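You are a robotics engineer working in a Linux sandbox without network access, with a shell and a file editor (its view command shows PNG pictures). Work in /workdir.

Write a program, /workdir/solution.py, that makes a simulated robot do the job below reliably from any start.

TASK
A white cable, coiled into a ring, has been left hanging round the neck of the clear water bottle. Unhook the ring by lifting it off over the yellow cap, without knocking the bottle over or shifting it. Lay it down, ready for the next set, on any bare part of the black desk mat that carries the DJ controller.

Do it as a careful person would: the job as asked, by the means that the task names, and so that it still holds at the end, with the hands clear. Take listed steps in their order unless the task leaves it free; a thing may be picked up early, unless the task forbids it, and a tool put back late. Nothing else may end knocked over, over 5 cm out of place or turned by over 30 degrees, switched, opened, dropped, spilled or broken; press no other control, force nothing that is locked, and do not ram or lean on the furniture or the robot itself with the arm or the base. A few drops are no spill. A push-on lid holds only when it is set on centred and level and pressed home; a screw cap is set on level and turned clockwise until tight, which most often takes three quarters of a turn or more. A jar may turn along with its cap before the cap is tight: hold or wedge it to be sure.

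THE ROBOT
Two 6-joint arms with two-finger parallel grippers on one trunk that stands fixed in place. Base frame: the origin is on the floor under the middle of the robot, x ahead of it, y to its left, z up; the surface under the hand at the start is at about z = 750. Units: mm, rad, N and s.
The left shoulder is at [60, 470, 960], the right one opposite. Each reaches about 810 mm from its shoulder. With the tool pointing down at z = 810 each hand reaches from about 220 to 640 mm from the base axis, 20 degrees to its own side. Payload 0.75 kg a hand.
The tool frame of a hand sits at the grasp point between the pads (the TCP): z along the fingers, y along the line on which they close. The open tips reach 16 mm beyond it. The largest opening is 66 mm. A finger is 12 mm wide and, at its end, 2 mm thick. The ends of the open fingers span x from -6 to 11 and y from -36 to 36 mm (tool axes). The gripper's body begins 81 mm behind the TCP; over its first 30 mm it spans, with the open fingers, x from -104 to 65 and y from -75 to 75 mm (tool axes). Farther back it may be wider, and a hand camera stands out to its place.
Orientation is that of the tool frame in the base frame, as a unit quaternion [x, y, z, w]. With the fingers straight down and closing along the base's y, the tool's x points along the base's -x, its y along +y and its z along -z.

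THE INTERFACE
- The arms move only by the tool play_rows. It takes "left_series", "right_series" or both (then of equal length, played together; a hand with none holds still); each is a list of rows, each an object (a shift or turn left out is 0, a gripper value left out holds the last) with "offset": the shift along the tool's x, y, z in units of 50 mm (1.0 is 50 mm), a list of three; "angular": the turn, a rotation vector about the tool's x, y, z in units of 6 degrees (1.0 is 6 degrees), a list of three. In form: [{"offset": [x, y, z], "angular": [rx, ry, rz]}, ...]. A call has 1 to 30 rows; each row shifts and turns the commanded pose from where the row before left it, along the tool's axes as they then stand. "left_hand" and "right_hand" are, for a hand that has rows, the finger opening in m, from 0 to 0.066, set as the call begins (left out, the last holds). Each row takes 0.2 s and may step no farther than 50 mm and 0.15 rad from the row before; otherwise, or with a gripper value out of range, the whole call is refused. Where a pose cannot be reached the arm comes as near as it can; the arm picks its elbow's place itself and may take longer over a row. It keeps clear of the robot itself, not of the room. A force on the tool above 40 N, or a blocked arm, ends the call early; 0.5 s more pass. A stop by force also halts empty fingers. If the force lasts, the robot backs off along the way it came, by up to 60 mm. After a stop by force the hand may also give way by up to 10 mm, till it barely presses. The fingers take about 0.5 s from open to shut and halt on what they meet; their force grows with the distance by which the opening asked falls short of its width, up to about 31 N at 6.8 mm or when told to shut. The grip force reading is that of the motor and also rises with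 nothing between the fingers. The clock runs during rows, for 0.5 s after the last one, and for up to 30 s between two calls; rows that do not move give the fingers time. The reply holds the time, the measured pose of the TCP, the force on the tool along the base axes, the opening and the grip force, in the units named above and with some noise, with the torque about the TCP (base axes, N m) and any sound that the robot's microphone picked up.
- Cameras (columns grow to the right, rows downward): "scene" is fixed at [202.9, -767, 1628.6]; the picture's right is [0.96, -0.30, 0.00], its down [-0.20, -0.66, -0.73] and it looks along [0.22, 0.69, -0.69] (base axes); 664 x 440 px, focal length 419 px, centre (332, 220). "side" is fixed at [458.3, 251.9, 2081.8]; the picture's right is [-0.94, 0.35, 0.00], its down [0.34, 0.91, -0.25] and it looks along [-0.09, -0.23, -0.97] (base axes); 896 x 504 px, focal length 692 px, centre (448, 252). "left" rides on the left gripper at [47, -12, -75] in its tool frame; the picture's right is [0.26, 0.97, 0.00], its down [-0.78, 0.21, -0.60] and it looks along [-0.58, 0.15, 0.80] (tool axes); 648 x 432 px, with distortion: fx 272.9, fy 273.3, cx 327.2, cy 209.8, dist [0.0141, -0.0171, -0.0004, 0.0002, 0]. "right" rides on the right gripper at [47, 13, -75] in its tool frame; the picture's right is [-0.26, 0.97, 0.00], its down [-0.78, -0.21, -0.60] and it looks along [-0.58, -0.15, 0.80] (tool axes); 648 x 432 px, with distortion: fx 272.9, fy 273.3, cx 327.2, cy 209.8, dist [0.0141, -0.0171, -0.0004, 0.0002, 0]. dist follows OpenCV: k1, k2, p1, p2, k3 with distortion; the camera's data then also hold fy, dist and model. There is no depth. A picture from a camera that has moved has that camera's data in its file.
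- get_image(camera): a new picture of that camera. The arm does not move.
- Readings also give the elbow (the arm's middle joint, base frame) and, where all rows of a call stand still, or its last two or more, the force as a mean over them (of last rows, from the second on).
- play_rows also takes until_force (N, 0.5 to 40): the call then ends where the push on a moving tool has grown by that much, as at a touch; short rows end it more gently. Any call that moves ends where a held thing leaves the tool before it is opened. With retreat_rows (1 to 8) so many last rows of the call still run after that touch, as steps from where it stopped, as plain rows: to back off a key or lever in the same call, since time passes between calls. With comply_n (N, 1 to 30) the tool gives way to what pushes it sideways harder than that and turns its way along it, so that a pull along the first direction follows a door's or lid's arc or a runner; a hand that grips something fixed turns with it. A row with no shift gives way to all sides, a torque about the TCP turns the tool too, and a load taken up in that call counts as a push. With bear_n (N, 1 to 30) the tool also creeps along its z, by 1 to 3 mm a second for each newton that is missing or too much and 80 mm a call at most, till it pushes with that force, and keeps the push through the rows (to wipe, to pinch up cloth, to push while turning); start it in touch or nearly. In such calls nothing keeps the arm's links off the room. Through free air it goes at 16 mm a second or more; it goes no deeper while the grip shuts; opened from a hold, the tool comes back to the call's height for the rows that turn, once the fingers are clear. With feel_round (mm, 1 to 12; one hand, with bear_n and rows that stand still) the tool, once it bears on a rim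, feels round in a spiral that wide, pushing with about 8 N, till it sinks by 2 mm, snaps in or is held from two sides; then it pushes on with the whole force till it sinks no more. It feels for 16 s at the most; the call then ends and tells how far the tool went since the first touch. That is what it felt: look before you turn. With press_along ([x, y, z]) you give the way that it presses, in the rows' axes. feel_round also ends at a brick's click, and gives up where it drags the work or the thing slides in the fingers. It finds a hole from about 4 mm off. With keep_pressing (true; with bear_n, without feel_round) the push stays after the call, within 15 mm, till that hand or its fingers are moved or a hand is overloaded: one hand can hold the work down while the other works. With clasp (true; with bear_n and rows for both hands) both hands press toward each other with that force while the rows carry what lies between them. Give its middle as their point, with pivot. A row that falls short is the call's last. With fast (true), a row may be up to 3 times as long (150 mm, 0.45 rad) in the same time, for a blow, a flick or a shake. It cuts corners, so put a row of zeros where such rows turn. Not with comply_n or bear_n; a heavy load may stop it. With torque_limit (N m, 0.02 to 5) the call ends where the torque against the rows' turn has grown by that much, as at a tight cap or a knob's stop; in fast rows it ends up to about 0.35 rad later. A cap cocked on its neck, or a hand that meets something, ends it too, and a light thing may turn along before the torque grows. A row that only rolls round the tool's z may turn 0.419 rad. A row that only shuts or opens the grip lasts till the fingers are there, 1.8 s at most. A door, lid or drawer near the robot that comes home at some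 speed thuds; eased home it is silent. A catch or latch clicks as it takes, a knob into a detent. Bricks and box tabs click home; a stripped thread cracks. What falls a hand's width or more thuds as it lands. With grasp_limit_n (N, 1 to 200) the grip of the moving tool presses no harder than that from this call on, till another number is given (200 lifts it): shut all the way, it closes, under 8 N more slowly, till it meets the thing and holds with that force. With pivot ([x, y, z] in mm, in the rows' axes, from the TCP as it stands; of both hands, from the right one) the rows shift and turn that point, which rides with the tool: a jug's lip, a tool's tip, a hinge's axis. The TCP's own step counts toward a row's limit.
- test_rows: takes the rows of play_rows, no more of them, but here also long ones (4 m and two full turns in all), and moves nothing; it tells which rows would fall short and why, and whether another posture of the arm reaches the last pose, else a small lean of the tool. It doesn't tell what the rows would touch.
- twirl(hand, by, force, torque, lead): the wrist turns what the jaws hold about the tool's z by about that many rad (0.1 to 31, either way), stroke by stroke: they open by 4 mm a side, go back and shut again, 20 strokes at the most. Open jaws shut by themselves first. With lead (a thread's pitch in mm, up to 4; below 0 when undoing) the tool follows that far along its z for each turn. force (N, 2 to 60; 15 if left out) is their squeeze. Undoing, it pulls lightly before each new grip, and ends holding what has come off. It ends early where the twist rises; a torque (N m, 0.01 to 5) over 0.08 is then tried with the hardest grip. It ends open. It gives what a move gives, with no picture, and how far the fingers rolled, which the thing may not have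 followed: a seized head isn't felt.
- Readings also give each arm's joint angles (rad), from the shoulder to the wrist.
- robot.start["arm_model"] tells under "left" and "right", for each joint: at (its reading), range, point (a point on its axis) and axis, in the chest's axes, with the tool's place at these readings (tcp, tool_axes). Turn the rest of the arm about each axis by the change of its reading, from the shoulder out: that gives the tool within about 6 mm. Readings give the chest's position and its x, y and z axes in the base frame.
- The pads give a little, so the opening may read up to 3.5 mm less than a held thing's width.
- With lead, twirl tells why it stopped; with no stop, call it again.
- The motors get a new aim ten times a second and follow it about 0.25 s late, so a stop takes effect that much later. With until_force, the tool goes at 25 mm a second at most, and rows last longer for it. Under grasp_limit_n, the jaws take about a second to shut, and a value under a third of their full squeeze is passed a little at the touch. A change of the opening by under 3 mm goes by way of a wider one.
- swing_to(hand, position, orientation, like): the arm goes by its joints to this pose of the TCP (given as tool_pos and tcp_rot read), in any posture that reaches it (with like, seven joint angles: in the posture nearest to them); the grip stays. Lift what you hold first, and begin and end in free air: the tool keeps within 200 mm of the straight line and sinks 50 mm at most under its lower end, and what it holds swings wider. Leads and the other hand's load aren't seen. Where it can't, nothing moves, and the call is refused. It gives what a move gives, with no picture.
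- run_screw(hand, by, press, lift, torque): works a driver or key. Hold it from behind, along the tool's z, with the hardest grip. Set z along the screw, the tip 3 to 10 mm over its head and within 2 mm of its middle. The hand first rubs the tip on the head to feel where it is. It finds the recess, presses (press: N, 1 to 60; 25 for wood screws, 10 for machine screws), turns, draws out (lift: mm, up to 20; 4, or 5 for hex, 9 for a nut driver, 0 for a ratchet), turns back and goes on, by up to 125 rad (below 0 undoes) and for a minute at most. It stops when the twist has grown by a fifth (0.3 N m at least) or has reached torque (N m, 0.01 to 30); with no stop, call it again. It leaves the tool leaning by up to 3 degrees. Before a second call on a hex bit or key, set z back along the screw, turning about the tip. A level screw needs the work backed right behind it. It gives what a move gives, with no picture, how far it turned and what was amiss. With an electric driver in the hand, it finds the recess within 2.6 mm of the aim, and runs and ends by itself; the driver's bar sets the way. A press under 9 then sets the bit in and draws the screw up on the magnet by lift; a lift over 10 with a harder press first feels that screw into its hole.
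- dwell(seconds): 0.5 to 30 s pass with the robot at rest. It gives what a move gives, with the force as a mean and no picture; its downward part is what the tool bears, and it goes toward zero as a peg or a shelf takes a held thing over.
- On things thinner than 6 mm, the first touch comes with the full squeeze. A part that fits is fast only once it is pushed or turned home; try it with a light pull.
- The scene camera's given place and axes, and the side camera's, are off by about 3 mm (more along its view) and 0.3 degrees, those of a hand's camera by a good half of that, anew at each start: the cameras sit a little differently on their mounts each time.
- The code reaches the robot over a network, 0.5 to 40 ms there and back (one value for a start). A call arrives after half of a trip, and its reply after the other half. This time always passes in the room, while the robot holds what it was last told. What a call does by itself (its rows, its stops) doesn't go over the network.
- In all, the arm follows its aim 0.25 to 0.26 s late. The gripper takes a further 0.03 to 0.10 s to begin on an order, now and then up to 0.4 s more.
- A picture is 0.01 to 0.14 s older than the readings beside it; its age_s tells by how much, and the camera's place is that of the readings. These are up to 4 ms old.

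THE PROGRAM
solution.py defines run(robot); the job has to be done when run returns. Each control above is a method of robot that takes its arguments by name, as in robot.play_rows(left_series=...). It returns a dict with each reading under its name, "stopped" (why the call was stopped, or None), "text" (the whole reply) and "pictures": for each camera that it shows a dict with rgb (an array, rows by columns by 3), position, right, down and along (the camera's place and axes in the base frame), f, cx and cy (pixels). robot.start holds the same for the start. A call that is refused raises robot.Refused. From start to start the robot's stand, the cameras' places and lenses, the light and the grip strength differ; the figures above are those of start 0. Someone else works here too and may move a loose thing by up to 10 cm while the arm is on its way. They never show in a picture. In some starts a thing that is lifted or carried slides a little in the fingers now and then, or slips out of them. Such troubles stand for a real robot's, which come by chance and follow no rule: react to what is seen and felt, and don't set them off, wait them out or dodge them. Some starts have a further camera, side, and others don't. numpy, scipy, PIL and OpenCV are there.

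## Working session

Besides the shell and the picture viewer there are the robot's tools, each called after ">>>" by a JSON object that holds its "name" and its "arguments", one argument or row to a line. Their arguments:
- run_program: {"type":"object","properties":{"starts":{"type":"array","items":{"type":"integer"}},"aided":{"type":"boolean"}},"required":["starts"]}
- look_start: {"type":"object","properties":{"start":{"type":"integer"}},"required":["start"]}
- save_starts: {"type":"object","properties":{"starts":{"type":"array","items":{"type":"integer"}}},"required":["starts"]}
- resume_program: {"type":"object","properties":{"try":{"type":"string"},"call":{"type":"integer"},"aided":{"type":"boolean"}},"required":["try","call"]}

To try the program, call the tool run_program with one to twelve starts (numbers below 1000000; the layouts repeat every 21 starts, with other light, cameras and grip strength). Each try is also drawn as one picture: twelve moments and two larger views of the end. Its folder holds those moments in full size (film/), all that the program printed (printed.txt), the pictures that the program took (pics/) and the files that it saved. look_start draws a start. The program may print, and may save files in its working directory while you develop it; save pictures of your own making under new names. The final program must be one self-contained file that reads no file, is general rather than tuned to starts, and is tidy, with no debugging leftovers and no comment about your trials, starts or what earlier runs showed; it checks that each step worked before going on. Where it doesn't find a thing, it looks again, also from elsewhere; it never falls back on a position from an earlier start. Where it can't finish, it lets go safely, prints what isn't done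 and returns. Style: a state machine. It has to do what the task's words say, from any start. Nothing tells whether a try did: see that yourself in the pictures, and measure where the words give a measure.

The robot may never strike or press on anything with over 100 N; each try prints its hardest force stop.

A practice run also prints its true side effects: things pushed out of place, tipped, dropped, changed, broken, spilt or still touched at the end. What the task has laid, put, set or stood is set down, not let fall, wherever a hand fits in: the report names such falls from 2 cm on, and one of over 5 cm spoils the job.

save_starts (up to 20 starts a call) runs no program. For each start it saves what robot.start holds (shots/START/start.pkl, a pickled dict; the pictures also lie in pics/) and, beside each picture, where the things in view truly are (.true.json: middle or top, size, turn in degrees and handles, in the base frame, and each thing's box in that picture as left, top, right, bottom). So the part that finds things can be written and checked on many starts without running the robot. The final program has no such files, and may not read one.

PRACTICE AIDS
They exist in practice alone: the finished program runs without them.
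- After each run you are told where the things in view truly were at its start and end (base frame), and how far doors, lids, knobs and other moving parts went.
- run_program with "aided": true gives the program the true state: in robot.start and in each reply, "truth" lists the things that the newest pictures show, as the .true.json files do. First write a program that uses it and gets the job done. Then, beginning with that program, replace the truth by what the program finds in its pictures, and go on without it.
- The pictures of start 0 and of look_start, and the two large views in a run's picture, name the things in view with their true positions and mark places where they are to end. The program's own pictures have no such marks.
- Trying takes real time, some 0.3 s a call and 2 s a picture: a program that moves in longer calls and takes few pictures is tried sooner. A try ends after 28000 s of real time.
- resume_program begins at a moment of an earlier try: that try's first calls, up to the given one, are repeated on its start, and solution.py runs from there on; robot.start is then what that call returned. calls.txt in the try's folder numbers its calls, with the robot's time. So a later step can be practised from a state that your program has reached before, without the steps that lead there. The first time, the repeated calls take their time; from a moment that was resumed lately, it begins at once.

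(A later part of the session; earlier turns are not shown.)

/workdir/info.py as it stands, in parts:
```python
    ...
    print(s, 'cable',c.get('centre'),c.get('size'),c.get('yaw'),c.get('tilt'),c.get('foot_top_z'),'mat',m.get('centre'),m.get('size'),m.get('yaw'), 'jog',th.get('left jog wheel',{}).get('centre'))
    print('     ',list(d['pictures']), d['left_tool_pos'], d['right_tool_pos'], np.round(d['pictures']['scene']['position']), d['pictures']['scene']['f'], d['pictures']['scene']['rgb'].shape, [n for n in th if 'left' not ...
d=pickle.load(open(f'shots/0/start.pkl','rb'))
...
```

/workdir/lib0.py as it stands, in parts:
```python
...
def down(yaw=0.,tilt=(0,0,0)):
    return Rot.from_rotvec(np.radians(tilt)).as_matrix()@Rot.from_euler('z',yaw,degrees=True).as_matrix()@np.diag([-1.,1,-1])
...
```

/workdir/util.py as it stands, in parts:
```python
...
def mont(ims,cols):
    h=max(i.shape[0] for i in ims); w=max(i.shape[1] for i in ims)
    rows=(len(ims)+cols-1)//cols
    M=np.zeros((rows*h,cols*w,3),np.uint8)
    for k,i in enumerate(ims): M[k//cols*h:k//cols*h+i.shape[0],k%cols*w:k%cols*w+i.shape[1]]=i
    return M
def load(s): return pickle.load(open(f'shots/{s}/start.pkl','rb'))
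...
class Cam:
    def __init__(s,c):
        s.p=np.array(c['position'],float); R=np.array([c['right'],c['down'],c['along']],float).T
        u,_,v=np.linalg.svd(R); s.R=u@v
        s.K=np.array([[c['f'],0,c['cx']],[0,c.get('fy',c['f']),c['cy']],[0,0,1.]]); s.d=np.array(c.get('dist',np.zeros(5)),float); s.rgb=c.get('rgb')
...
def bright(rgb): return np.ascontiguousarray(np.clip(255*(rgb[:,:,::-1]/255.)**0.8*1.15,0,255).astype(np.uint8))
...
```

```bash
mkdir -p /workdir/src && cd /workdir && cat > src/a_geometry.py <<'E'
"""Unhook a coiled cable from the neck of a bottle and lay it on the bare desk mat.

Lengths are in mm and angles in rad. A pose is a 4 x 4 matrix, in the base frame unless its
name says otherwise.
"""
import cv2
import numpy as np
from scipy.spatial.transform import Rotation

DEG = np.pi / 180
X, Y, Z = np.eye(3)

# The things. The ring's frame lies in the middle of its coil, with x toward the plugs.
DESK_Z = 750.0
MAT_Z = 753.0
MAT_SIZE = np.array([330.0, 574.0])
CAP_TOP_Z = DESK_Z + 216.0
CAP_RADIUS = 15.3
CAP_HEIGHT = 19.6
BOTTLE_PROFILE = [(-216.0, 33.0), (-75.0, 33.0), (-30.0, 17.0), (0.0, 16.0)]  # (z from top, radius)
COIL_INNER = 26.1
COIL_OUTER = 35.8
COIL_RADIUS = (COIL_INNER + COIL_OUTER) / 2
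COIL_HALF_HEIGHT = 4.3
PLUG_BOXES = [((52.4, 75.2), (5.1, 18.1), (-5.7, -2.1)), ((52.3, 76.0), (-17.2, -8.4), (-5.3, -4.2))]
PLUG_TIP_BOXES = [((75.2, 88.0), (6.3, 16.9), (-4.4, -3.4)), ((76.0, 87.0), (-16.3, -9.3), (-5.0, -4.4))]
PLUG_MIDDLE = np.array([63.0, 0.5, -4.3])
HANG_OFFSET = np.array([4.0, 0.0, -53.0])  # from the top of the cap to a ring that hangs on the neck
HANG_DROOP = 14.5 * DEG

# The hand.
FULL_OPENING = 66.0
TIP_LENGTH = 16.0
WRIST_LENGTH = 200.0
FINGERS_DOWN = np.diag([-1.0, 1.0, -1.0])


# ---------------------------------------------------------------- geometry

def turn(vector):
    return cv2.Rodrigues(np.asarray(vector, float))[0]


def pose(position=(0, 0, 0), rotation=np.eye(3)):
    matrix = np.eye(4)
    matrix[:3, :3], matrix[:3, 3] = rotation, position
    return matrix


def apply(frame, points):
    return np.asarray(points) @ frame[:3, :3].T + frame[:3, 3]


def inverse(frame):
    return pose(-frame[:3, 3] @ frame[:3, :3], frame[:3, :3].T)


def nudged(frame, step):
    """The frame shifted by step[:3] and turned about its own origin by step[3:]."""
    return pose(frame[:3, 3] + step[:3], turn(step[3:]) @ frame[:3, :3])


def shifted(frame, shift):
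    return pose(frame[:3, 3] + shift, frame[:3, :3])


def step_between(start, end):
    spin = Rotation.from_matrix(end[:3, :3] @ start[:3, :3].T).as_rotvec()
    return np.r_[end[:3, 3] - start[:3, 3], spin]


def heading(frame):
    return np.arctan2(frame[1, 0], frame[0, 0])


def length(vectors):
    return np.linalg.norm(vectors, axis=-1)


def circle(radius, count):
    angles = np.linspace(0, 2 * np.pi, count, endpoint=False)
    return radius * np.c_[np.cos(angles), np.sin(angles), np.zeros(count)]


def box(xs, ys, zs):
    return np.array([(x, y, z) for x in xs for y in ys for z in zs], float)


def coil_pieces(count=24):
    half, flat = COIL_HALF_HEIGHT, 1.0
    section = [(r, z) for r in (COIL_INNER, COIL_OUTER) for z in (-flat, flat)]
    section += [(r, z) for r in (COIL_RADIUS - flat, COIL_RADIUS + flat) for z in (-half, half)]
    cuts = np.stack([circle(r, count) + z * Z for r, z in section], axis=1)
    return [np.vstack([cuts[i - 1], cuts[i]]) for i in range(count)]


# Shapes are lists of convex pieces, each given by its corners.
CAP_SHAPE = [np.vstack([circle(CAP_RADIUS, 32), circle(CAP_RADIUS, 32) - CAP_HEIGHT * Z])]
COIL_SHAPE = coil_pieces()
RING_SHAPE = COIL_SHAPE + [box(*b) for b in PLUG_BOXES + PLUG_TIP_BOXES]
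RING_POINTS = np.vstack([circle(COIL_OUTER, 16) + s * COIL_HALF_HEIGHT * Z for s in (-1, 1)]
                        + RING_SHAPE[len(COIL_SHAPE):])


def finger_shape(opening):
    """The two fingers in the tool's frame, drawn a little too large."""
    finger = np.array([(x, y, z) for z, xs, ys in ((17, (-5, 10), (0, 4)), (-38, (-17, 20), (0, 25)),
                                                   (-70, (-32, 30), (0, 45))) for x in xs for y in ys], float)
    return [(finger + opening / 2 * Y) * (1, side, 1) for side in (-1, 1)]


def hanging_ring(cap, yaw, side=1):
    """Pose of a ring on the bottle's neck; side is -1 if it is upside down."""
    swing = turn(yaw * Z)
    return pose(cap + swing @ HANG_OFFSET, swing @ turn(HANG_DROOP * Y) @ np.diag([1, side, side]))


def lying_ring(place, floor, yaw, side=1):
    """Pose of a ring that lies flat at the height floor."""
    return pose((*place[:2], floor + COIL_HALF_HEIGHT + 1), turn(yaw * Z) @ np.diag([1, side, side]))


E
cat > src/b_vision.py <<'E'
# ---------------------------------------------------------------- pictures

def disc(radius):
    size = 2 * max(int(round(radius)), 1) + 1
    return cv2.getStructuringElement(cv2.MORPH_ELLIPSE, (size, size))


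def blurred(image, sigma):
    return cv2.GaussianBlur(image, (0, 0), sigma)


def sample(image, pixels, outside=None):
    pixels = pixels.astype(np.float32)
    border = cv2.BORDER_REPLICATE if outside is None else cv2.BORDER_CONSTANT
    return cv2.remap(image, pixels[..., 0], pixels[..., 1], cv2.INTER_LINEAR,
                     borderMode=border, borderValue=outside or 0)


class Grid:
    """Square cells on a level plane; rows run along x and columns along y."""

    def __init__(self, low, high, cell):
        self.low, self.cell = np.array(low, float), cell
        xs, ys = (np.arange(a, b, cell) for a, b in zip(low, high))
        self.xy = np.stack(np.meshgrid(xs, ys, indexing="ij"), axis=-1).astype(float)

    def at(self, height):
        return np.dstack([self.xy, np.full(self.xy.shape[:2], height)])

    def read(self, values, xy, outside=0.0):
        return sample(values, ((xy - self.low) / self.cell)[..., ::-1], outside)

    def peaks(self, score, least, apart, count=4):
        """The best separate maxima, as (score, xy)."""
        score, found = score.copy(), []
        while len(found) < count and score.max() > least:
            index = np.unravel_index(score.argmax(), score.shape)
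            found.append((score[index], self.xy[index]))
            score[length(self.xy - self.xy[index]) < apart] = least
        return found


class View:
    """A picture with its camera, and the colour measures that tell the things apart."""

    def __init__(self, picture):
        axes = np.array([picture[name] for name in ("right", "down", "along")], float).T
        self.pose = pose(picture["position"], Rotation.from_matrix(axes).as_matrix())
        self.focal = np.array([picture["f"], picture.get("fy", picture["f"])])
        self.centre = np.array([picture["cx"], picture["cy"]])
        self.lens = picture.get("dist", np.zeros(5))
        levels = np.log(blurred(picture["rgb"].astype(np.float32), 0.7) + 10)
        red, green, blue = np.moveaxis(levels, -1, 0)
        self.light = (red + green) / 2
        self.yellow = green - blue
        self.orange = np.maximum(red - green - 0.3, 0)
        self.white = blue - np.maximum(red - blue - 0.05, 0)
        self.hidden = np.zeros(red.shape, np.uint8)

    def pixels(self, points):
        """Pixels of points given in the camera's frame."""
        ray = points[..., :2] / np.maximum(points[..., 2:], 1.0)
        square = np.minimum((ray ** 2).sum(axis=-1, keepdims=True), 3.0)
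        return ray * (1 + self.lens[0] * square + self.lens[1] * square ** 2) * self.focal + self.centre

    def mask(self, shape, place):
        """The pixels that a shape covers; place is its pose in the camera's frame."""
        covered = np.zeros_like(self.hidden)
        for piece in shape:
            corners = np.clip(self.pixels(apply(place, piece)), -3000, 3000)
            hull = cv2.convexHull(np.round(corners * 16).astype(np.int32))
            cv2.fillConvexPoly(covered, hull, 1, cv2.LINE_8, 4)
        return covered

    def outline(self, shape, place, hidden, spacing=3.0):
        """Visible points of a shape's outline, their outward normals in the picture, their pieces."""
        starts, ends, pieces = [], [], []
        for number, piece in enumerate(shape):
            corners = self.pixels(apply(place, piece)).astype(np.float32)
            hull = piece[cv2.convexHull(corners, returnPoints=False).ravel()]
            starts.append(hull)
            ends.append(np.roll(hull, -1, axis=0))
            pieces.append(np.full(len(hull), number))
        starts, ends, pieces = map(np.concatenate, (starts, ends, pieces))
        along = self.pixels(apply(place, ends)) - self.pixels(apply(place, starts))
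        reached = np.cumsum(np.clip(length(along), 1e-6, 300))
        marks = np.arange(spacing / 2, reached[-1], spacing)
        edge = np.searchsorted(reached, marks)
        rest = (reached[edge] - marks) / np.diff(reached, prepend=0)[edge]
        points = ends[edge] + rest[:, None] * (starts - ends)[edge]
        normals = along[edge][:, ::-1] * (1, -1) / np.maximum(length(along[edge]), 1e-6)[:, None]
        beyond = np.round(self.pixels(apply(place, points)) + 2 * normals).astype(int)
        seen = np.all((beyond > 3) & (beyond < np.array(hidden.shape[::-1]) - 4), axis=1)
        seen[seen] = (hidden | self.mask(shape, place))[beyond[seen, 1], beyond[seen, 0]] == 0
        return points[seen], normals[seen], pieces[edge][seen]

    def from_above(self, measure, grid, height):
        """A measure of the picture laid out on a level plane, and where that plane is seen."""
        pixels = self.pixels(apply(inverse(self.pose), grid.at(height)))
        return sample(measure, pixels), sample(self.hidden, pixels, outside=1) == 0


def edge_offsets(measure, pixels, normals, spread, contrast):
    """How far outward the measure falls off at each outline point, and how sure that is (0 to 1)."""
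    offsets = np.arange(-14, 14.1, 0.5)
    profile = sample(measure, pixels[:, None] + normals[:, None] * offsets[:, None])
    fall = np.maximum(profile[:, :-4] - profile[:, 4:], 0) / contrast
    offsets = offsets[2:-2]
    best = (fall ** 4 * np.exp(-0.5 * (offsets / spread) ** 2)).argmax(axis=1)
    near = fall ** 4 * (np.abs(offsets - offsets[best, None]) <= 2)
    offset = near @ offsets / (near.sum(axis=1) + 1e-9)
    strength = fall[np.arange(len(best)), best] ** 2
    return offset, strength / (1 + strength) / (1 + (offset / spread) ** 2)


# ---------------------------------------------------------------- finding things

DESK = Grid((150, -760), (800, 760), 4.0)
DESK_FINE = Grid((150, -500), (720, 760), 2.0)


def cap_scores(view):
    """How much each place of the desk looks as if a yellow spot of the cap's size were above it."""
    yellow, seen = view.from_above(view.yellow - 2 * view.orange, DESK_FINE, CAP_TOP_Z - CAP_HEIGHT / 2)
    yellow = blurred(yellow, 1.0)
    core = cv2.erode(yellow, disc(0.55 * CAP_RADIUS / DESK_FINE.cell))
    surround = cv2.morphologyEx(yellow, cv2.MORPH_OPEN, disc(2 * CAP_RADIUS / DESK_FINE.cell))
    return blurred((core - np.maximum(surround, np.median(yellow))) * seen, 2.0)


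def coil_scores(view, floor):
    """How much each place looks like the middle of a white coil that lies at the height floor."""
    white, seen = view.from_above(view.white, DESK_FINE, floor + COIL_HALF_HEIGHT)
    white = blurred(white, 0.7)

    def moved(image, shift):
        return np.roll(image, np.round(-shift[:2] / DESK_FINE.cell).astype(int), axis=(0, 1))

    ways = circle(1.0, 20)
    score = np.zeros_like(white)
    for way in ways:
        sides = np.maximum(moved(white, (COIL_INNER - 6) * way), moved(white, (COIL_OUTER + 6) * way))
        ridge = moved(white, COIL_RADIUS * way) - sides
        score += np.clip(ridge / 0.3, -0.3, 1) * moved(seen, COIL_RADIUS * way)
    return score / len(ways)


def match_ring(view, poses, reach):
    """The pose, shifted by up to reach pixels, whose outline lies best on white edges; and its score."""
    smooth = blurred(view.white, 1.0)
    slope = [cv2.Sobel(smooth, -1, *order) / 4 for order in ((1, 0), (0, 1))]
    ways = circle(1.0, 16)[:, :2]
    falls = [np.clip(-(a * slope[0] + b * slope[1]) / 0.25, -0.3, 1) * (view.hidden == 0) for a, b in ways]
    falls = [np.pad(blurred(cv2.dilate(fall.astype(np.float32), disc(1)), 1.0), reach) for fall in falls]
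    size, best = 2 * reach + 1, (None, 0.0)
    for candidate in poses:
        place = inverse(view.pose) @ candidate
        points, normals, pieces = view.outline(RING_SHAPE, place, np.zeros_like(view.hidden), 4.0)
        weights = np.where(pieces < len(COIL_SHAPE), 1.0, 2.0)
        score = np.zeros((size, size), np.float32)
        pixels = np.round(view.pixels(apply(place, points))).astype(int)
        for (u, v), way, weight in zip(pixels, (normals @ ways.T).argmax(axis=1), weights):
            score += weight * falls[way][v:v + size, u:u + size]
        score /= weights.sum() + 10
        if score.max() > best[1]:
            shift = np.array(np.unravel_index(score.argmax(), score.shape))[::-1] - reach
            best = view.pose @ shifted(place, np.r_[shift / view.focal * place[2, 3], 0]), score.max()
    return best


def find_mat(views):
    """Pose of the dark rectangle of the mat's size that stands out best, and how well it does."""
    layers = [view.from_above(view.light, DESK, MAT_Z) for view in views]
    layers = [np.where(seen, light - np.percentile(light[seen], 75), np.nan) for light, seen in layers if seen.any()]
    middle = DESK.xy.mean(axis=(0, 1))
    local = Grid((-560, -800), (560, 800), DESK.cell)
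    rows, columns = np.round(MAT_SIZE / DESK.cell / 2).astype(int)
    best = (None, 0.0)
    for yaw in np.arange(-30, 30.1, 1.5) * DEG:
        xy = middle + local.xy @ turn(yaw * Z)[:2, :2].T
        light = np.array([DESK.read(layer.astype(np.float32), xy, np.nan) for layer in layers])
        dark = np.clip((-light - 0.35) / 0.35, 0, 1)
        sides = []
        for axis, half, span in ((0, rows, (2 * columns, 1)), (1, columns, (1, 2 * rows))):
            for sign in (1, -1):
                inside, outside = np.roll(dark, 2 * sign, axis + 1), np.roll(dark, -sign, axis + 1)
                edge = np.nan_to_num(np.maximum(inside - outside, 0)).mean(axis=0)
                sides.append(np.roll(cv2.blur(edge, span), -sign * half, axis))
        filled = cv2.blur(np.nan_to_num(dark, nan=0.7).mean(axis=0), (2 * columns, 2 * rows))
        score = np.sqrt(np.maximum((sides[0] + sides[1]) * (sides[2] + sides[3]), 0)) * filled ** 2
        if score.max() > best[1]:
            centre = xy[np.unravel_index(score.argmax(), score.shape)]
            best = pose((*centre, MAT_Z), turn(yaw * Z)), score.max()
    return best


E
cat > t_cap.py <<'E'
import sys,time
exec(open('src/a_geometry.py').read()+open('src/b_vision.py').read())
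import util
B={0:(420,200),1:(370,100),2:(370,150)}
for s in range(40):
    st=util.load(s); out=[]
    for n in('scene','side','left','right'):
        v=View(st['pictures'][n]); pk=DESK_FINE.peaks(cap_scores(v),0.05,40)
        out.append(n+' '+' '.join('%.2f(%d)'%(a,length(p-B[s%3])) for a,p in pk[:3]))
    print(s,' | '.join(o.ljust(36) for o in out))
E
python t_cap.py
```

```text
0 scene 0.58(4) 0.27(101) 0.26(137)    | side 0.64(2) 0.24(485) 0.23(596)     | left                                 | right 0.29(203) 0.24(654) 0.24(522) 
1 scene 0.28(396) 0.26(443) 0.22(478)  | side 0.51(7) 0.26(488) 0.24(548)     | left 0.85(10) 0.27(92) 0.26(125)     | right 0.27(191) 0.25(230) 0.23(358) 
2 scene 0.39(6) 0.24(433) 0.24(590)    | side 0.71(4) 0.20(63) 0.19(43)       | left 1.00(34) 0.32(273) 0.32(56)     | right 0.30(189) 0.28(138) 0.24(340) 
3 scene 0.60(7) 0.28(682) 0.23(424)    | side 0.59(4) 0.22(455) 0.20(647)     | left 0.72(10) 0.29(80) 0.28(124)     | right 0.28(201) 0.23(301) 0.22(454) 
4 scene 0.51(2) 0.32(371) 0.29(408)    | side 0.42(5) 0.27(605) 0.25(642)     | left 0.98(5) 0.31(71) 0.27(226)      | right 0.30(208) 0.28(162) 0.26(620) 
5 scene 0.87(10) 0.29(307) 0.25(277)   | side 0.62(4) 0.24(525) 0.24(434)     | left 0.95(8) 0.30(68) 0.27(56)       | right 0.23(238) 0.21(353) 0.20(430) 
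6 scene 0.62(11) 0.26(663) 0.23(374)   | side 0.59(2) 0.27(464) 0.24(440)     | left 0.93(12) 0.31(55) 0.29(234)     | right 0.29(202) 0.26(142) 0.24(309) 
7 scene 0.30(410) 0.29(457) 0.25(380)  | side 0.63(2) 0.22(464) 0.15(208)     | left 0.81(14) 0.31(75) 0.27(178)     | right 0.28(164) 0.28(92) 0.27(357)  
8 scene 0.44(12) 0.25(550) 0.23(589)   | side 0.64(4) 0.30(630) 0.26(465)     | left 0.95(10) 0.29(71) 0.27(58)      | right 0.27(186) 0.26(130) 0.24(197) 
9 scene 0.42(2) 0.26(590) 0.26(626)    | side 0.58(2) 0.25(64) 0.24(41)       | left 0.96(28) 0.31(227) 0.30(73)     | right 0.28(230) 0.22(522) 0.21(296) 
10 scene 0.61(0) 0.24(65) 0.23(555)     | side 0.60(449) 0.51(4) 0.25(609)     | left 0.96(8) 0.30(84) 0.27(168)      | right 0.31(199) 0.26(258) 0.26(130) 
11 scene 0.48(4) 0.27(589) 0.25(388)    | side 0.39(6) 0.26(551) 0.24(618)     | left                                 | right 0.32(189) 0.29(624) 0.28(174) 
12 scene 0.56(2) 0.26(440) 0.24(700)    | side 0.62(2) 0.24(433) 0.23(651)     | left 0.78(18) 0.25(87) 0.24(88)      | right 0.28(210) 0.20(324) 0.18(285) 
13 scene 0.41(2) 0.21(542) 0.21(396)    | side 0.45(2) 0.19(612) 0.18(443)     | left 0.81(12) 0.30(69) 0.27(168)     | right 0.48(34) 0.30(200) 0.29(190)  
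14 scene 0.43(25) 0.26(406) 0.24(543)   | side 0.41(4) 0.16(458) 0.15(499)     | left 0.95(8) 0.25(87) 0.24(208)      | right 0.22(221) 0.19(247) 0.16(263) 
15 scene 0.44(11) 0.29(612) 0.28(672)   | side 0.60(2) 0.26(503) 0.26(484)     | left 0.92(2) 0.30(96) 0.26(165)      | right 0.21(216) 0.17(298) 0.15(350) 
16 scene 0.38(2) 0.23(66) 0.22(626)     | side 0.61(2) 0.28(613) 0.25(652)     | left 0.83(4) 0.29(69) 0.27(131)      | right 0.19(198) 0.17(214) 0.15(348) 
17 scene 0.43(4) 0.28(574) 0.26(630)    | side 0.66(6) 0.27(436) 0.26(593)     | left 0.98(4) 0.31(68) 0.26(186)      | right 0.30(192) 0.27(179) 0.25(434) 
18 scene 0.42(10) 0.29(585) 0.25(639)   | side 0.62(4) 0.29(479) 0.28(456)     | left 0.97(8) 0.26(188) 0.25(66)      | right 0.27(203) 0.24(508) 0.22(294) 
19 scene 0.27(303) 0.27(343) 0.22(308)  | side 0.45(2) 0.13(638) 0.13(606)     | left 0.90(14) 0.29(89) 0.28(118)     | right 0.28(201) 0.25(248) 0.24(136) 
20 scene 0.53(10) 0.30(585) 0.25(544)   | side 0.26(494) 0.25(657) 0.24(476)   | left 0.99(10) 0.30(80) 0.27(253)     | right 0.26(191) 0.25(140) 0.22(205) 
21 scene 0.52(4) 0.30(404) 0.27(374)    | side 0.52(5) 0.27(497) 0.26(617)     | left                                 | right 0.26(510) 0.23(304) 0.21(218) 
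22 scene 0.37(16) 0.29(366) 0.28(398)   | side 0.44(2) 0.21(267) 0.21(509)     | left 0.43(5) 0.29(94) 0.29(201)      | right 0.23(167) 0.23(309) 0.21(287) 
23 scene 0.69(4) 0.26(629) 0.25(383)    | side 0.47(2) 0.28(620) 0.25(672)     | left 1.10(36) 0.32(264) 0.29(67)     | right 0.23(207) 0.21(196) 0.20(347) 
24 scene 0.32(4) 0.23(539) 0.23(587)    | side 0.60(2) 0.19(300) 0.18(432)     | left                                 | right 0.31(207) 0.25(170) 0.25(450) 
25 scene 0.37(15) 0.28(574) 0.25(634)   | side 0.66(4) 0.24(470) 0.18(276)     | left 0.79(6) 0.27(68) 0.24(165)      | right 0.24(328) 0.23(234) 0.21(390) 
26 scene 0.65(4) 0.28(406) 0.25(370)    | side 0.62(0) 0.29(615) 0.27(671)     | left 0.71(12) 0.30(101) 0.27(195)    | right 0.05(512) 0.05(226) 0.05(367) 
27 scene 0.39(6) 0.22(661) 0.19(620)    | side 0.47(2) 0.27(451) 0.24(635)     | left 0.73(12) 0.30(67) 0.27(160)     | right 0.23(131) 0.23(220) 0.22(311) 
28 scene 0.48(12) 0.26(583) 0.24(644)   | side 0.72(4) 0.31(52) 0.29(605)      | left 0.98(8) 0.30(84) 0.30(229)      | right 0.22(250) 0.22(220) 0.17(374) 
29 scene 0.45(22) 0.23(551) 0.20(589)   | side 0.59(4) 0.24(407) 0.24(348)     | left 0.97(10) 0.32(77) 0.27(171)     | right 0.16(234) 0.16(238) 0.15(330) 
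30 scene 0.54(305) 0.44(6) 0.25(118)    | side 0.40(5) 0.26(195) 0.25(50)      | left 0.93(41) 0.31(268) 0.29(78)     | right 0.29(214) 0.21(311) 0.20(174) 
31 scene 0.43(2) 0.24(427) 0.24(580)    | side 0.30(2) 0.16(440) 0.14(480)     | left 0.85(10) 0.32(240) 0.31(75)     | right 0.27(183) 0.23(116) 0.22(342) 
32 scene 0.58(21) 0.29(608) 0.28(566)   | side 0.66(2) 0.24(484) 0.24(598)     | left 0.99(18) 0.31(67) 0.27(253)     | right 0.27(211) 0.23(559) 0.19(338) 
33 scene 0.72(4) 0.31(314) 0.24(359)    | side 0.24(292) 0.22(6) 0.22(42)      | left 0.94(10) 0.27(160) 0.25(73)     | right 0.30(218) 0.23(294) 0.21(294) 
34 scene 0.66(4) 0.33(326) 0.32(362)    | side 0.46(6) 0.25(521) 0.24(633)     | left 0.95(14) 0.32(172) 0.30(87)     | right 0.23(180) 0.20(587) 0.20(242) 
35 scene 0.61(7) 0.30(622) 0.30(444)    | side 0.58(6) 0.28(442) 0.24(416)     | left 0.98(8) 0.31(89) 0.28(145)      | right 0.31(194) 0.28(136) 0.25(356) 
36 scene 0.50(4) 0.29(368) 0.28(348)    | side 0.52(2) 0.24(54) 0.21(439)      | left 0.70(6) 0.30(83) 0.26(149)      | right 0.27(232) 0.26(313) 0.24(373) 
37 scene 0.44(7) 0.23(623) 0.21(463)    | side 0.35(2) 0.26(681) 0.26(535)     | left 0.91(4) 0.29(83) 0.28(135)      | right 0.22(209) 0.20(134) 0.20(325) 
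38 scene 0.45(4) 0.27(597) 0.23(650)    | side 0.28(2) 0.22(537) 0.22(426)     | left 0.99(4) 0.32(70) 0.25(185)      | right 0.21(235) 0.18(421) 0.17(346) 
39 scene 0.69(0) 0.27(620) 0.23(374)    | side 0.41(2) 0.25(526) 0.25(610)     | left 0.75(12) 0.29(106) 0.28(84)     | right 0.26(221) 0.21(510) 0.19(281) 
```

```bash
cd /workdir && sed -i 's/np.maximum(surround, np.median(yellow))/np.maximum(surround, np.percentile(yellow, 85))/' src/b_vision.py && python t_cap.py | cut -c1-170 | awk 'NR%2==1' && cat > t_mat.py <<'E'
import sys,time
exec(open('src/a_geometry.py').read()+open('src/b_vision.py').read())
import util
B={0:(420,200),1:(370,100),2:(370,150)}
for s in range(40):
    st=util.load(s); out=[]
    for ns in(('scene',),('side',),('scene','side')):
        t=time.time(); m,sc=find_mat([View(st['pictures'][n]) for n in ns])
        e=m[:2,3]-B[s%3]-(-6,-387)
        out.append('%.2f (%4d %4d %5.1f)'%(sc,*e,heading(m)/DEG))
    print(s,' | '.join(out),'%.1fs'%(time.time()-t))
E
python t_mat.py
```

```text
0 scene 0.58(4) 0.18(324) 0.15(292)    | side 0.40(2) 0.07(357)               | left                                 | right                               
2 scene 0.38(8) 0.13(602)              | side 0.49(4)                         | left 0.70(34)                        | right                               
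4 scene 0.39(2) 0.20(371) 0.18(353)    | side 0.36(8)                         | left 0.71(5)                         | right 0.16(208) 0.14(162) 0.11(620) 
6 scene 0.51(11) 0.21(327) 0.19(325)   | side 0.38(0)                         | left 0.66(12)                        | right                               
8 scene 0.41(12) 0.13(574) 0.12(591)   | side 0.35(4)                         | left 0.68(10)                        | right                               
10 scene 0.42(0) 0.13(353) 0.12(398)    | side 0.32(449) 0.24(4)               | left 0.71(8) 0.06(114)               | right 0.24(198) 0.24(130) 0.19(258) 
12 scene 0.47(2) 0.20(366) 0.19(402)    | side 0.35(2)                         | left 0.55(18)                        | right                               
14 scene 0.42(25) 0.13(564)             | side 0.23(4)                         | left 0.70(8)                         | right 0.07(218)                     
16 scene 0.38(5) 0.12(590)              | side 0.34(2)                         | left 0.58(4)                         | right                               
18 scene 0.41(10) 0.14(472)             | side 0.35(4)                         | left 0.69(8)                         | right                               
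20 scene 0.43(10) 0.13(479) 0.12(509)   | side                                 | left 0.70(10)                        | right                               
22 scene 0.14(16) 0.07(350) 0.06(312)   | side 0.18(2)                         | left 0.17(5)                         | right                               
24 scene 0.28(8)                        | side 0.51(2)                         | left                                 | right                               
26 scene 0.45(4) 0.12(318) 0.10(524)    | side 0.36(4)                         | left 0.48(12) 0.08(104) 0.08(131)    | right                               
28 scene 0.43(12) 0.12(472)             | side 0.42(4)                         | left 0.71(8)                         | right 0.14(218) 0.11(250) 0.08(382) 
30 scene 0.42(6) 0.28(304) 0.11(440)    | side 0.13(5)                         | left 0.65(41)                        | right                               
32 scene 0.42(21) 0.13(457) 0.10(483)   | side 0.39(2)                         | left 0.70(18)                        | right                               
34 scene 0.55(4) 0.24(324) 0.23(305)    | side 0.23(6)                         | left 0.66(14)                        | right 0.22(180) 0.19(587) 0.19(242) 
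36 scene 0.39(4) 0.28(369) 0.26(410)    | side 0.26(2)                         | left 0.52(6) 0.05(118)               | right                               
38 scene 0.40(4) 0.19(449)              | side 0.06(666)                       | left 0.72(4)                         | right                               
0 1.37 (   0   -7   0.0) | 1.30 (   4   -3   0.0) | 1.29 (   4   -3   0.0) 1.4s
1 0.86 (  10   -3   0.0) | 0.94 (   6   -3   0.0) | 0.89 (   6   -3   0.0) 1.2s
2 0.85 (   2   -1   0.0) | 0.82 (   2   -1   0.0) | 0.83 (   2   -1   0.0) 1.3s
3 1.09 (  -9   -5  -1.5) | 1.29 (  -4    1   0.0) | 1.07 (  -4    1   0.0) 0.7s
4 0.84 (  -2    1   0.0) | 0.93 (  -2    1   0.0) | 0.89 (  -2    1   0.0) 0.8s
5 0.51 (  -6    7   0.0) | 0.97 (   6   -5   0.0) | 0.56 (  -2   -5   0.0) 1.5s
6 1.05 (  -8   -7   0.0) | 1.40 (   4    1   0.0) | 1.05 (   0   -3   0.0) 1.2s
7 0.80 (   2   -7   0.0) | 0.48 (   2   -7   0.0) | 0.65 (   2   -7   0.0) 0.8s
8 0.80 (   6   -1   0.0) | 0.98 (  -2   -5   0.0) | 0.85 (   2   -5   0.0) 1.1s
9 1.05 (   4   -3   0.0) | 1.33 (   0    1   0.0) | 1.18 (   0   -3   0.0) 0.8s
10 0.85 (   2    1   0.0) | 0.87 (  -2    1   0.0) | 0.83 (   2    1   0.0) 0.8s
11 0.82 (   6   -1   0.0) | 0.92 (   6   -9   0.0) | 0.81 (   6   -1   0.0) 0.8s
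12 1.11 (   0   -3   0.0) | 1.28 (  -4   -3   0.0) | 1.19 (   0   -3   0.0) 0.7s
13 0.78 (   6   -7   0.0) | 0.87 (   2    1   0.0) | 0.77 (   2   -3   0.0) 0.9s
14 0.89 ( -10    3   0.0) | 0.90 (   2   -5   0.0) | 0.67 (  -2    3   0.0) 0.7s
15 1.12 (   0    1   0.0) | 1.21 (   4   -7   0.0) | 1.06 (   4    1   0.0) 0.9s
16 0.84 (   2   -3   0.0) | 0.92 (   2   -3   0.0) | 0.88 (   2   -3   0.0) 0.8s
17 0.88 (   2   -1   0.0) | 1.00 (  -2   -5   0.0) | 0.88 (  -2   -1   0.0) 0.8s
18 1.10 (  -4    1   0.0) | 1.31 (   4   -3   0.0) | 1.09 (   0    1   0.0) 0.7s
19 0.91 (  -6   -3   0.0) | 0.91 (   6   -3   0.0) | 0.83 (  -2   -3   0.0) 1.0s
20 0.89 (   2    3   0.0) | 1.00 (   6   -1   0.0) | 0.94 (   6    3   0.0) 1.1s
21 1.00 (  -3   -4   1.5) | 1.38 (  -4   -7   0.0) | 1.15 (  -4   -3   0.0) 1.2s
22 0.83 (  10    9   0.0) | 0.88 (   6   -7   0.0) | 0.66 (  10   -7   0.0) 0.9s
23 0.76 (   2    3   0.0) | 1.00 (  -2   -5   0.0) | 0.84 (   2    3   0.0) 1.5s
24 1.02 (  -4   -3   0.0) | 1.28 (   0   -3   0.0) | 1.15 (   0   -3   0.0) 1.1s
25 0.79 (   2    5   0.0) | 0.70 (   2   -7   0.0) | 0.61 (   2    5   0.0) 1.4s
26 0.84 (  -2   -5   0.0) | 0.99 (   2   -1   0.0) | 0.89 (  -2   -5   0.0) 1.3s
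27 1.30 (   0   -7   0.0) | 1.19 (   0   -3   0.0) | 1.11 (   0   -7   0.0) 0.9s
28 0.80 (  14  -11   0.0) | 0.56 (   6    5   0.0) | 0.60 (  10  -11   0.0) 0.7s
29 0.81 (  -6    3   0.0) | 0.67 (   6   -1   0.0) | 0.70 (  -2    3   0.0) 0.7s
30 1.36 (   4   -3   0.0) | 0.95 (   4    1   0.0) | 1.14 (   4   -3   0.0) 0.9s
31 0.77 (   2   -3   0.0) | 0.83 (   2    1   0.0) | 0.81 (   2   -3   0.0) 0.9s
32 0.82 (   2    3   0.0) | 0.87 (   2   -1   0.0) | 0.83 (   2    3   0.0) 0.8s
33 0.78 (   4   -4   1.5) | 1.03 (   4    1   0.0) | 0.88 (   0    1   0.0) 0.7s
34 0.70 (   6    5   0.0) | 0.87 (   2   -7   0.0) | 0.65 (   6   -7   0.0) 0.8s
35 0.92 (  10   -5   0.0) | 0.72 (   2   -1   0.0) | 0.75 (   6   -1   0.0) 0.7s
36 0.90 (  -4   -7   0.0) | 1.36 (   0   -7   0.0) | 1.12 (   0   -7   0.0) 0.7s
37 0.90 (  10   -7   0.0) | 0.95 (   2   -3   0.0) | 0.83 (   6   -7   0.0) 1.4s
38 0.88 (   2   -5   0.0) | 0.94 (  -2   -1   0.0) | 0.85 (  -2   -5   0.0) 0.7s
39 0.92 (   4    5   0.0) | 1.25 (   0    1   0.0) | 1.05 (   0    1   0.0) 0.7s
```

```bash
cd /workdir && python -c "
from util import *
ims=[]
for s in (22,12,26,36,3,7,30,39,31):
    im=load(s)['pictures']['left']['rgb'][:,:,::-1].copy(); cv2.putText(im,str(s),(5,25),0,0.9,(0,255,255),2); ims.append(im)
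cv2.imwrite('m.png',mont(ims,3))"
```

```text
(no output)
```

View /workdir/m.png

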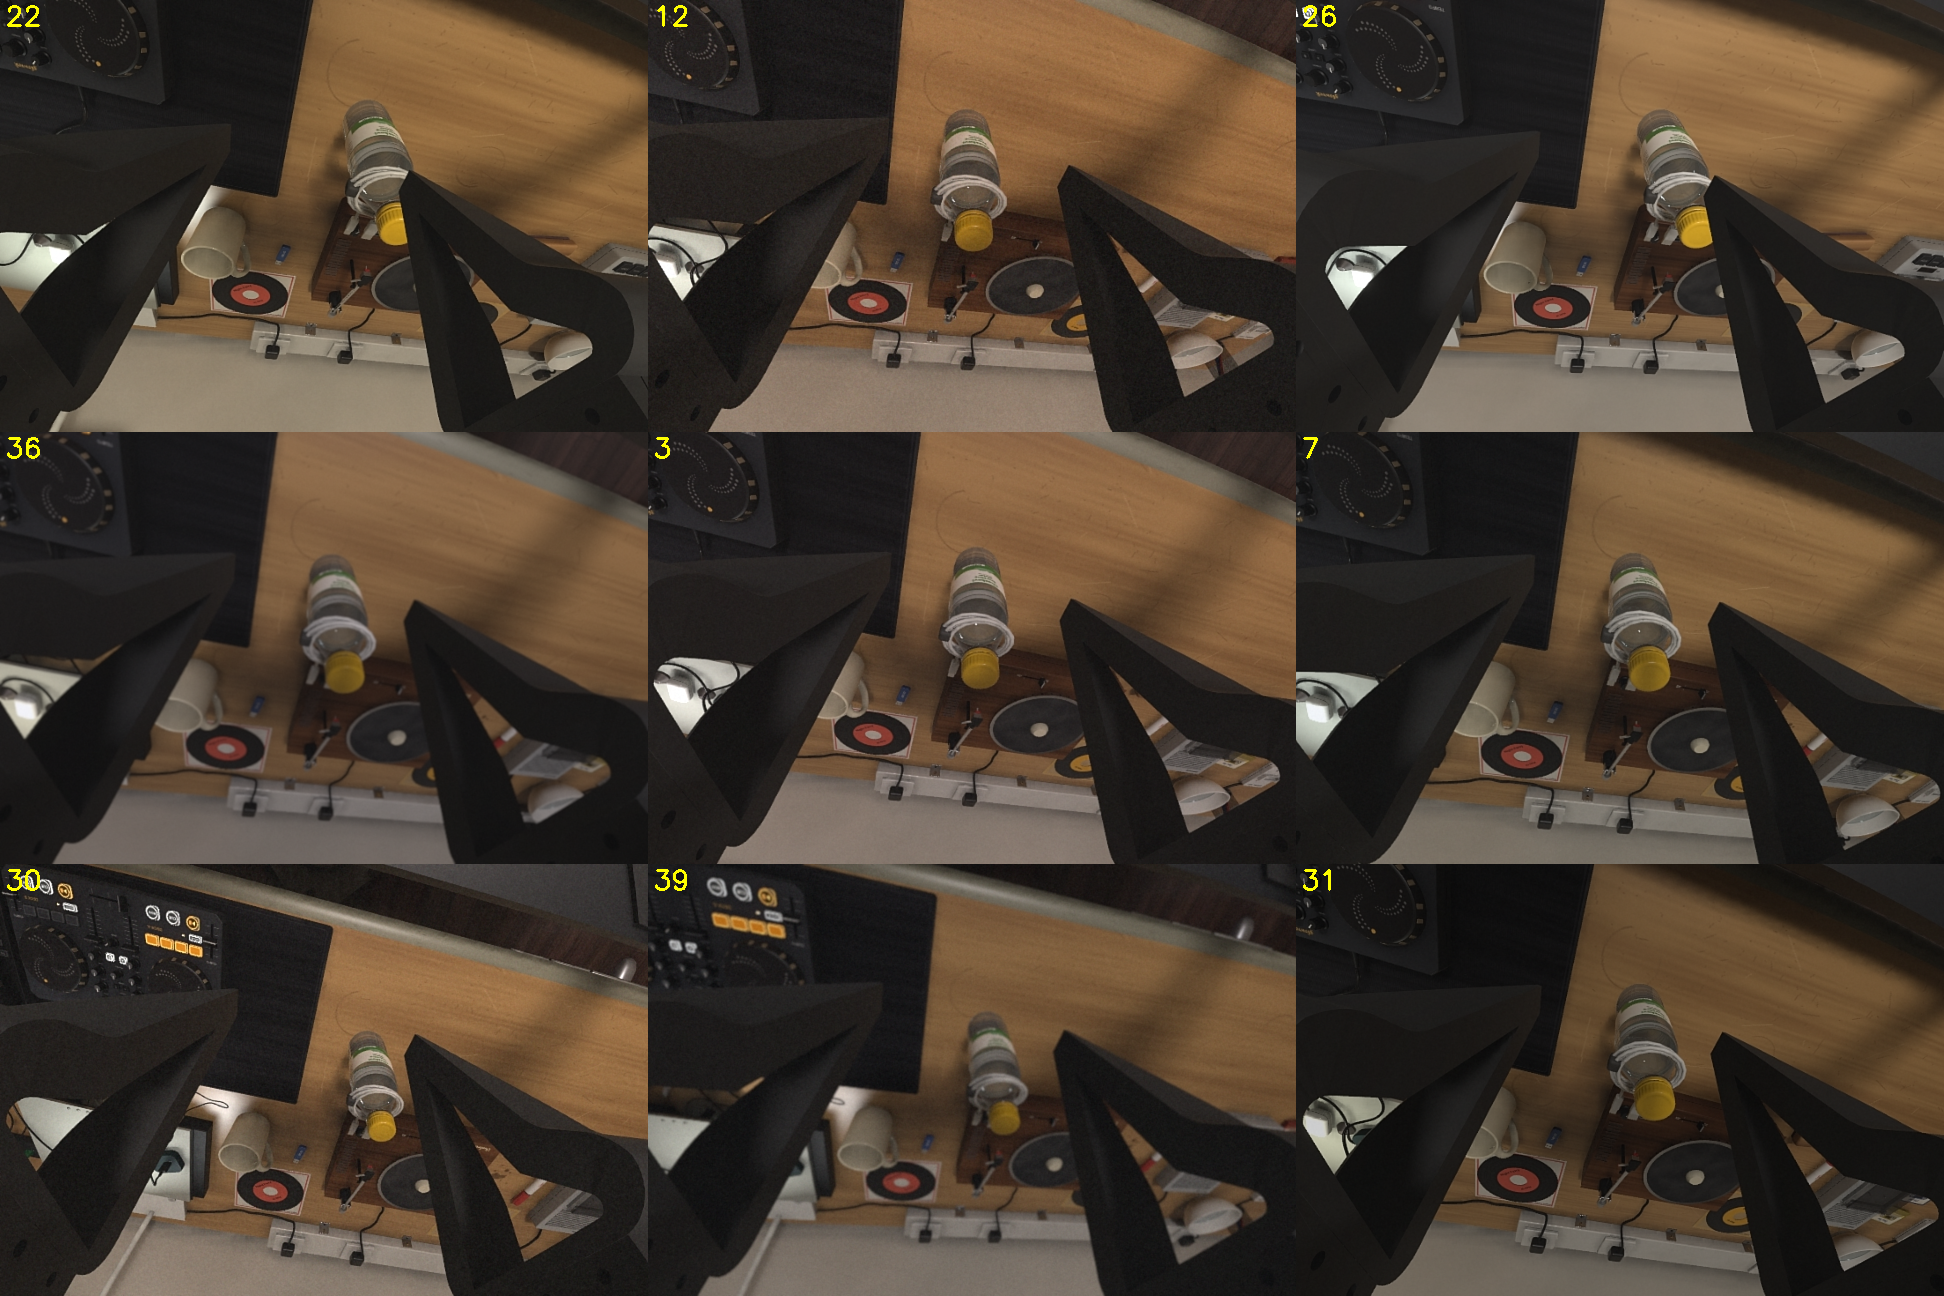

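```bash
cd /workdir && cat > t_fin.py <<'E'
exec(open('src/a_geometry.py').read()+open('src/b_vision.py').read())
import util,pickle
np.set_printoptions(suppress=True,precision=2,linewidth=200)
def tool(r): return pose(r['left_tool_pos'],Rotation.from_quat(r['left_tcp_rot']).as_matrix())
V=[]
for s in range(40):
    st=util.load(s); v=View(st['pictures']['left']); v.rgb=st['pictures']['left']['rgb']; v.m=inverse(v.pose)@tool(st); v.w=st['left_width']; v.s=s; V.append(v)
M=np.mean([inverse(v.m)[:3,3] for v in V],0); print('mount',M,np.std([inverse(v.m)[:3,3] for v in V],0))
def shape(t,w):
    f=np.array([(x,y,z) for z,xs,ys in((t[0],t[1:3],(0,t[3])),(-15,t[4:6],(0,t[6]))) for x in xs for y in ys])
    return [(f+w/2*Y)*(1,s,1) for s in(-1,1)]
t0=np.array([15,-4,7,2,-9,12,10.]); t=t0.copy(); off=np.zeros((40,3)); n=7+120
for it in range(25):
    sp=max(1.5,7*.85**it); H=np.zeros((n,n)); g=np.zeros(n); res=[]
    for v in V:
        pl=shifted(v.m,v.m[:3,:3]@off[v.s]); S=shape(t,v.w)
        P,N,K=v.outline(S,pl,v.hidden); k=P[:,2]>-14; P,N,K=P[k],N[k],K[k]
        uv=v.pixels(apply(pl,P)); o,w=edge_offsets(-v.light,uv,N,sp,0.5)
        G=np.stack([((v.pixels(apply(pl,P+.1*e))-uv)*N).sum(1)/.1 for e in np.eye(3)],1)
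        A=np.zeros((len(P),n)); A[:,7+3*v.s:10+3*v.s]=G
        # corner weights of each outline point
        a=(P[:,2]+15)/(t[0]+15); x0=a*t[1]+(1-a)*t[4]; x1=a*t[2]+(1-a)*t[5]; b=(P[:,0]-x0)/(x1-x0); c=(abs(P[:,1])-v.w/2)/(a*t[3]+(1-a)*t[6]); sg=np.sign(P[:,1])
        if it>5: A[:,:7]=np.c_[a*G[:,2],a*(1-b)*G[:,0],a*b*G[:,0],a*c*sg*G[:,1],(1-a)*(1-b)*G[:,0],(1-a)*b*G[:,0],(1-a)*c*sg*G[:,1]]
        H+=A.T@(A*w[:,None]); g+=A.T@(w*o); res.append(np.sqrt((w*o*o).sum()/w.sum())); v.uv=uv
    H[7:,7:]+=np.eye(120)/1.5**2; g[7:]-=off.ravel()/1.5**2; H[:7,:7]+=np.eye(7)/4; g[:7]-=(t-t0)/4
    d=np.linalg.solve(H,g); t+=d[:7]; off+=d[7:].reshape(-1,3)
print(t,off.mean(0),off.std(0),np.abs(off).max(0),np.median(res),np.max(res))
ims=[]
for v in V[:12]:
    im=cv2.resize(util.bright(v.rgb),None,fx=2,fy=2,interpolation=cv2.INTER_CUBIC)
    for u in v.uv: cv2.circle(im,tuple(np.round((u+.5)*2-.5).astype(int)),1,(0,0,255),-1)
    m=cv2.resize(v.mask(finger_shape(v.w),shifted(v.m,v.m[:3,:3]@off[v.s])),None,fx=2,fy=2)
    cv2.drawContours(im,cv2.findContours(m,cv2.RETR_LIST,cv2.CHAIN_APPROX_NONE)[0],-1,(0,255,0),1)
    ims.append(im)
cv2.imwrite('m.png',util.mont([ims[0],ims[2],ims[3],ims[5]],2)[:,:2000])
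E
python t_fin.py
```

```text
mount [ 47.2  -12.58 -75.08] [0.51 0.46 0.16]
[15.01 -1.06  8.61  1.51 -7.16 15.64 11.36] [ 0.14 -0.89  0.01] [1.5  1.53 2.09] [3.09 3.8  6.62] 0.3707804236790826 1.4087394706426084
```

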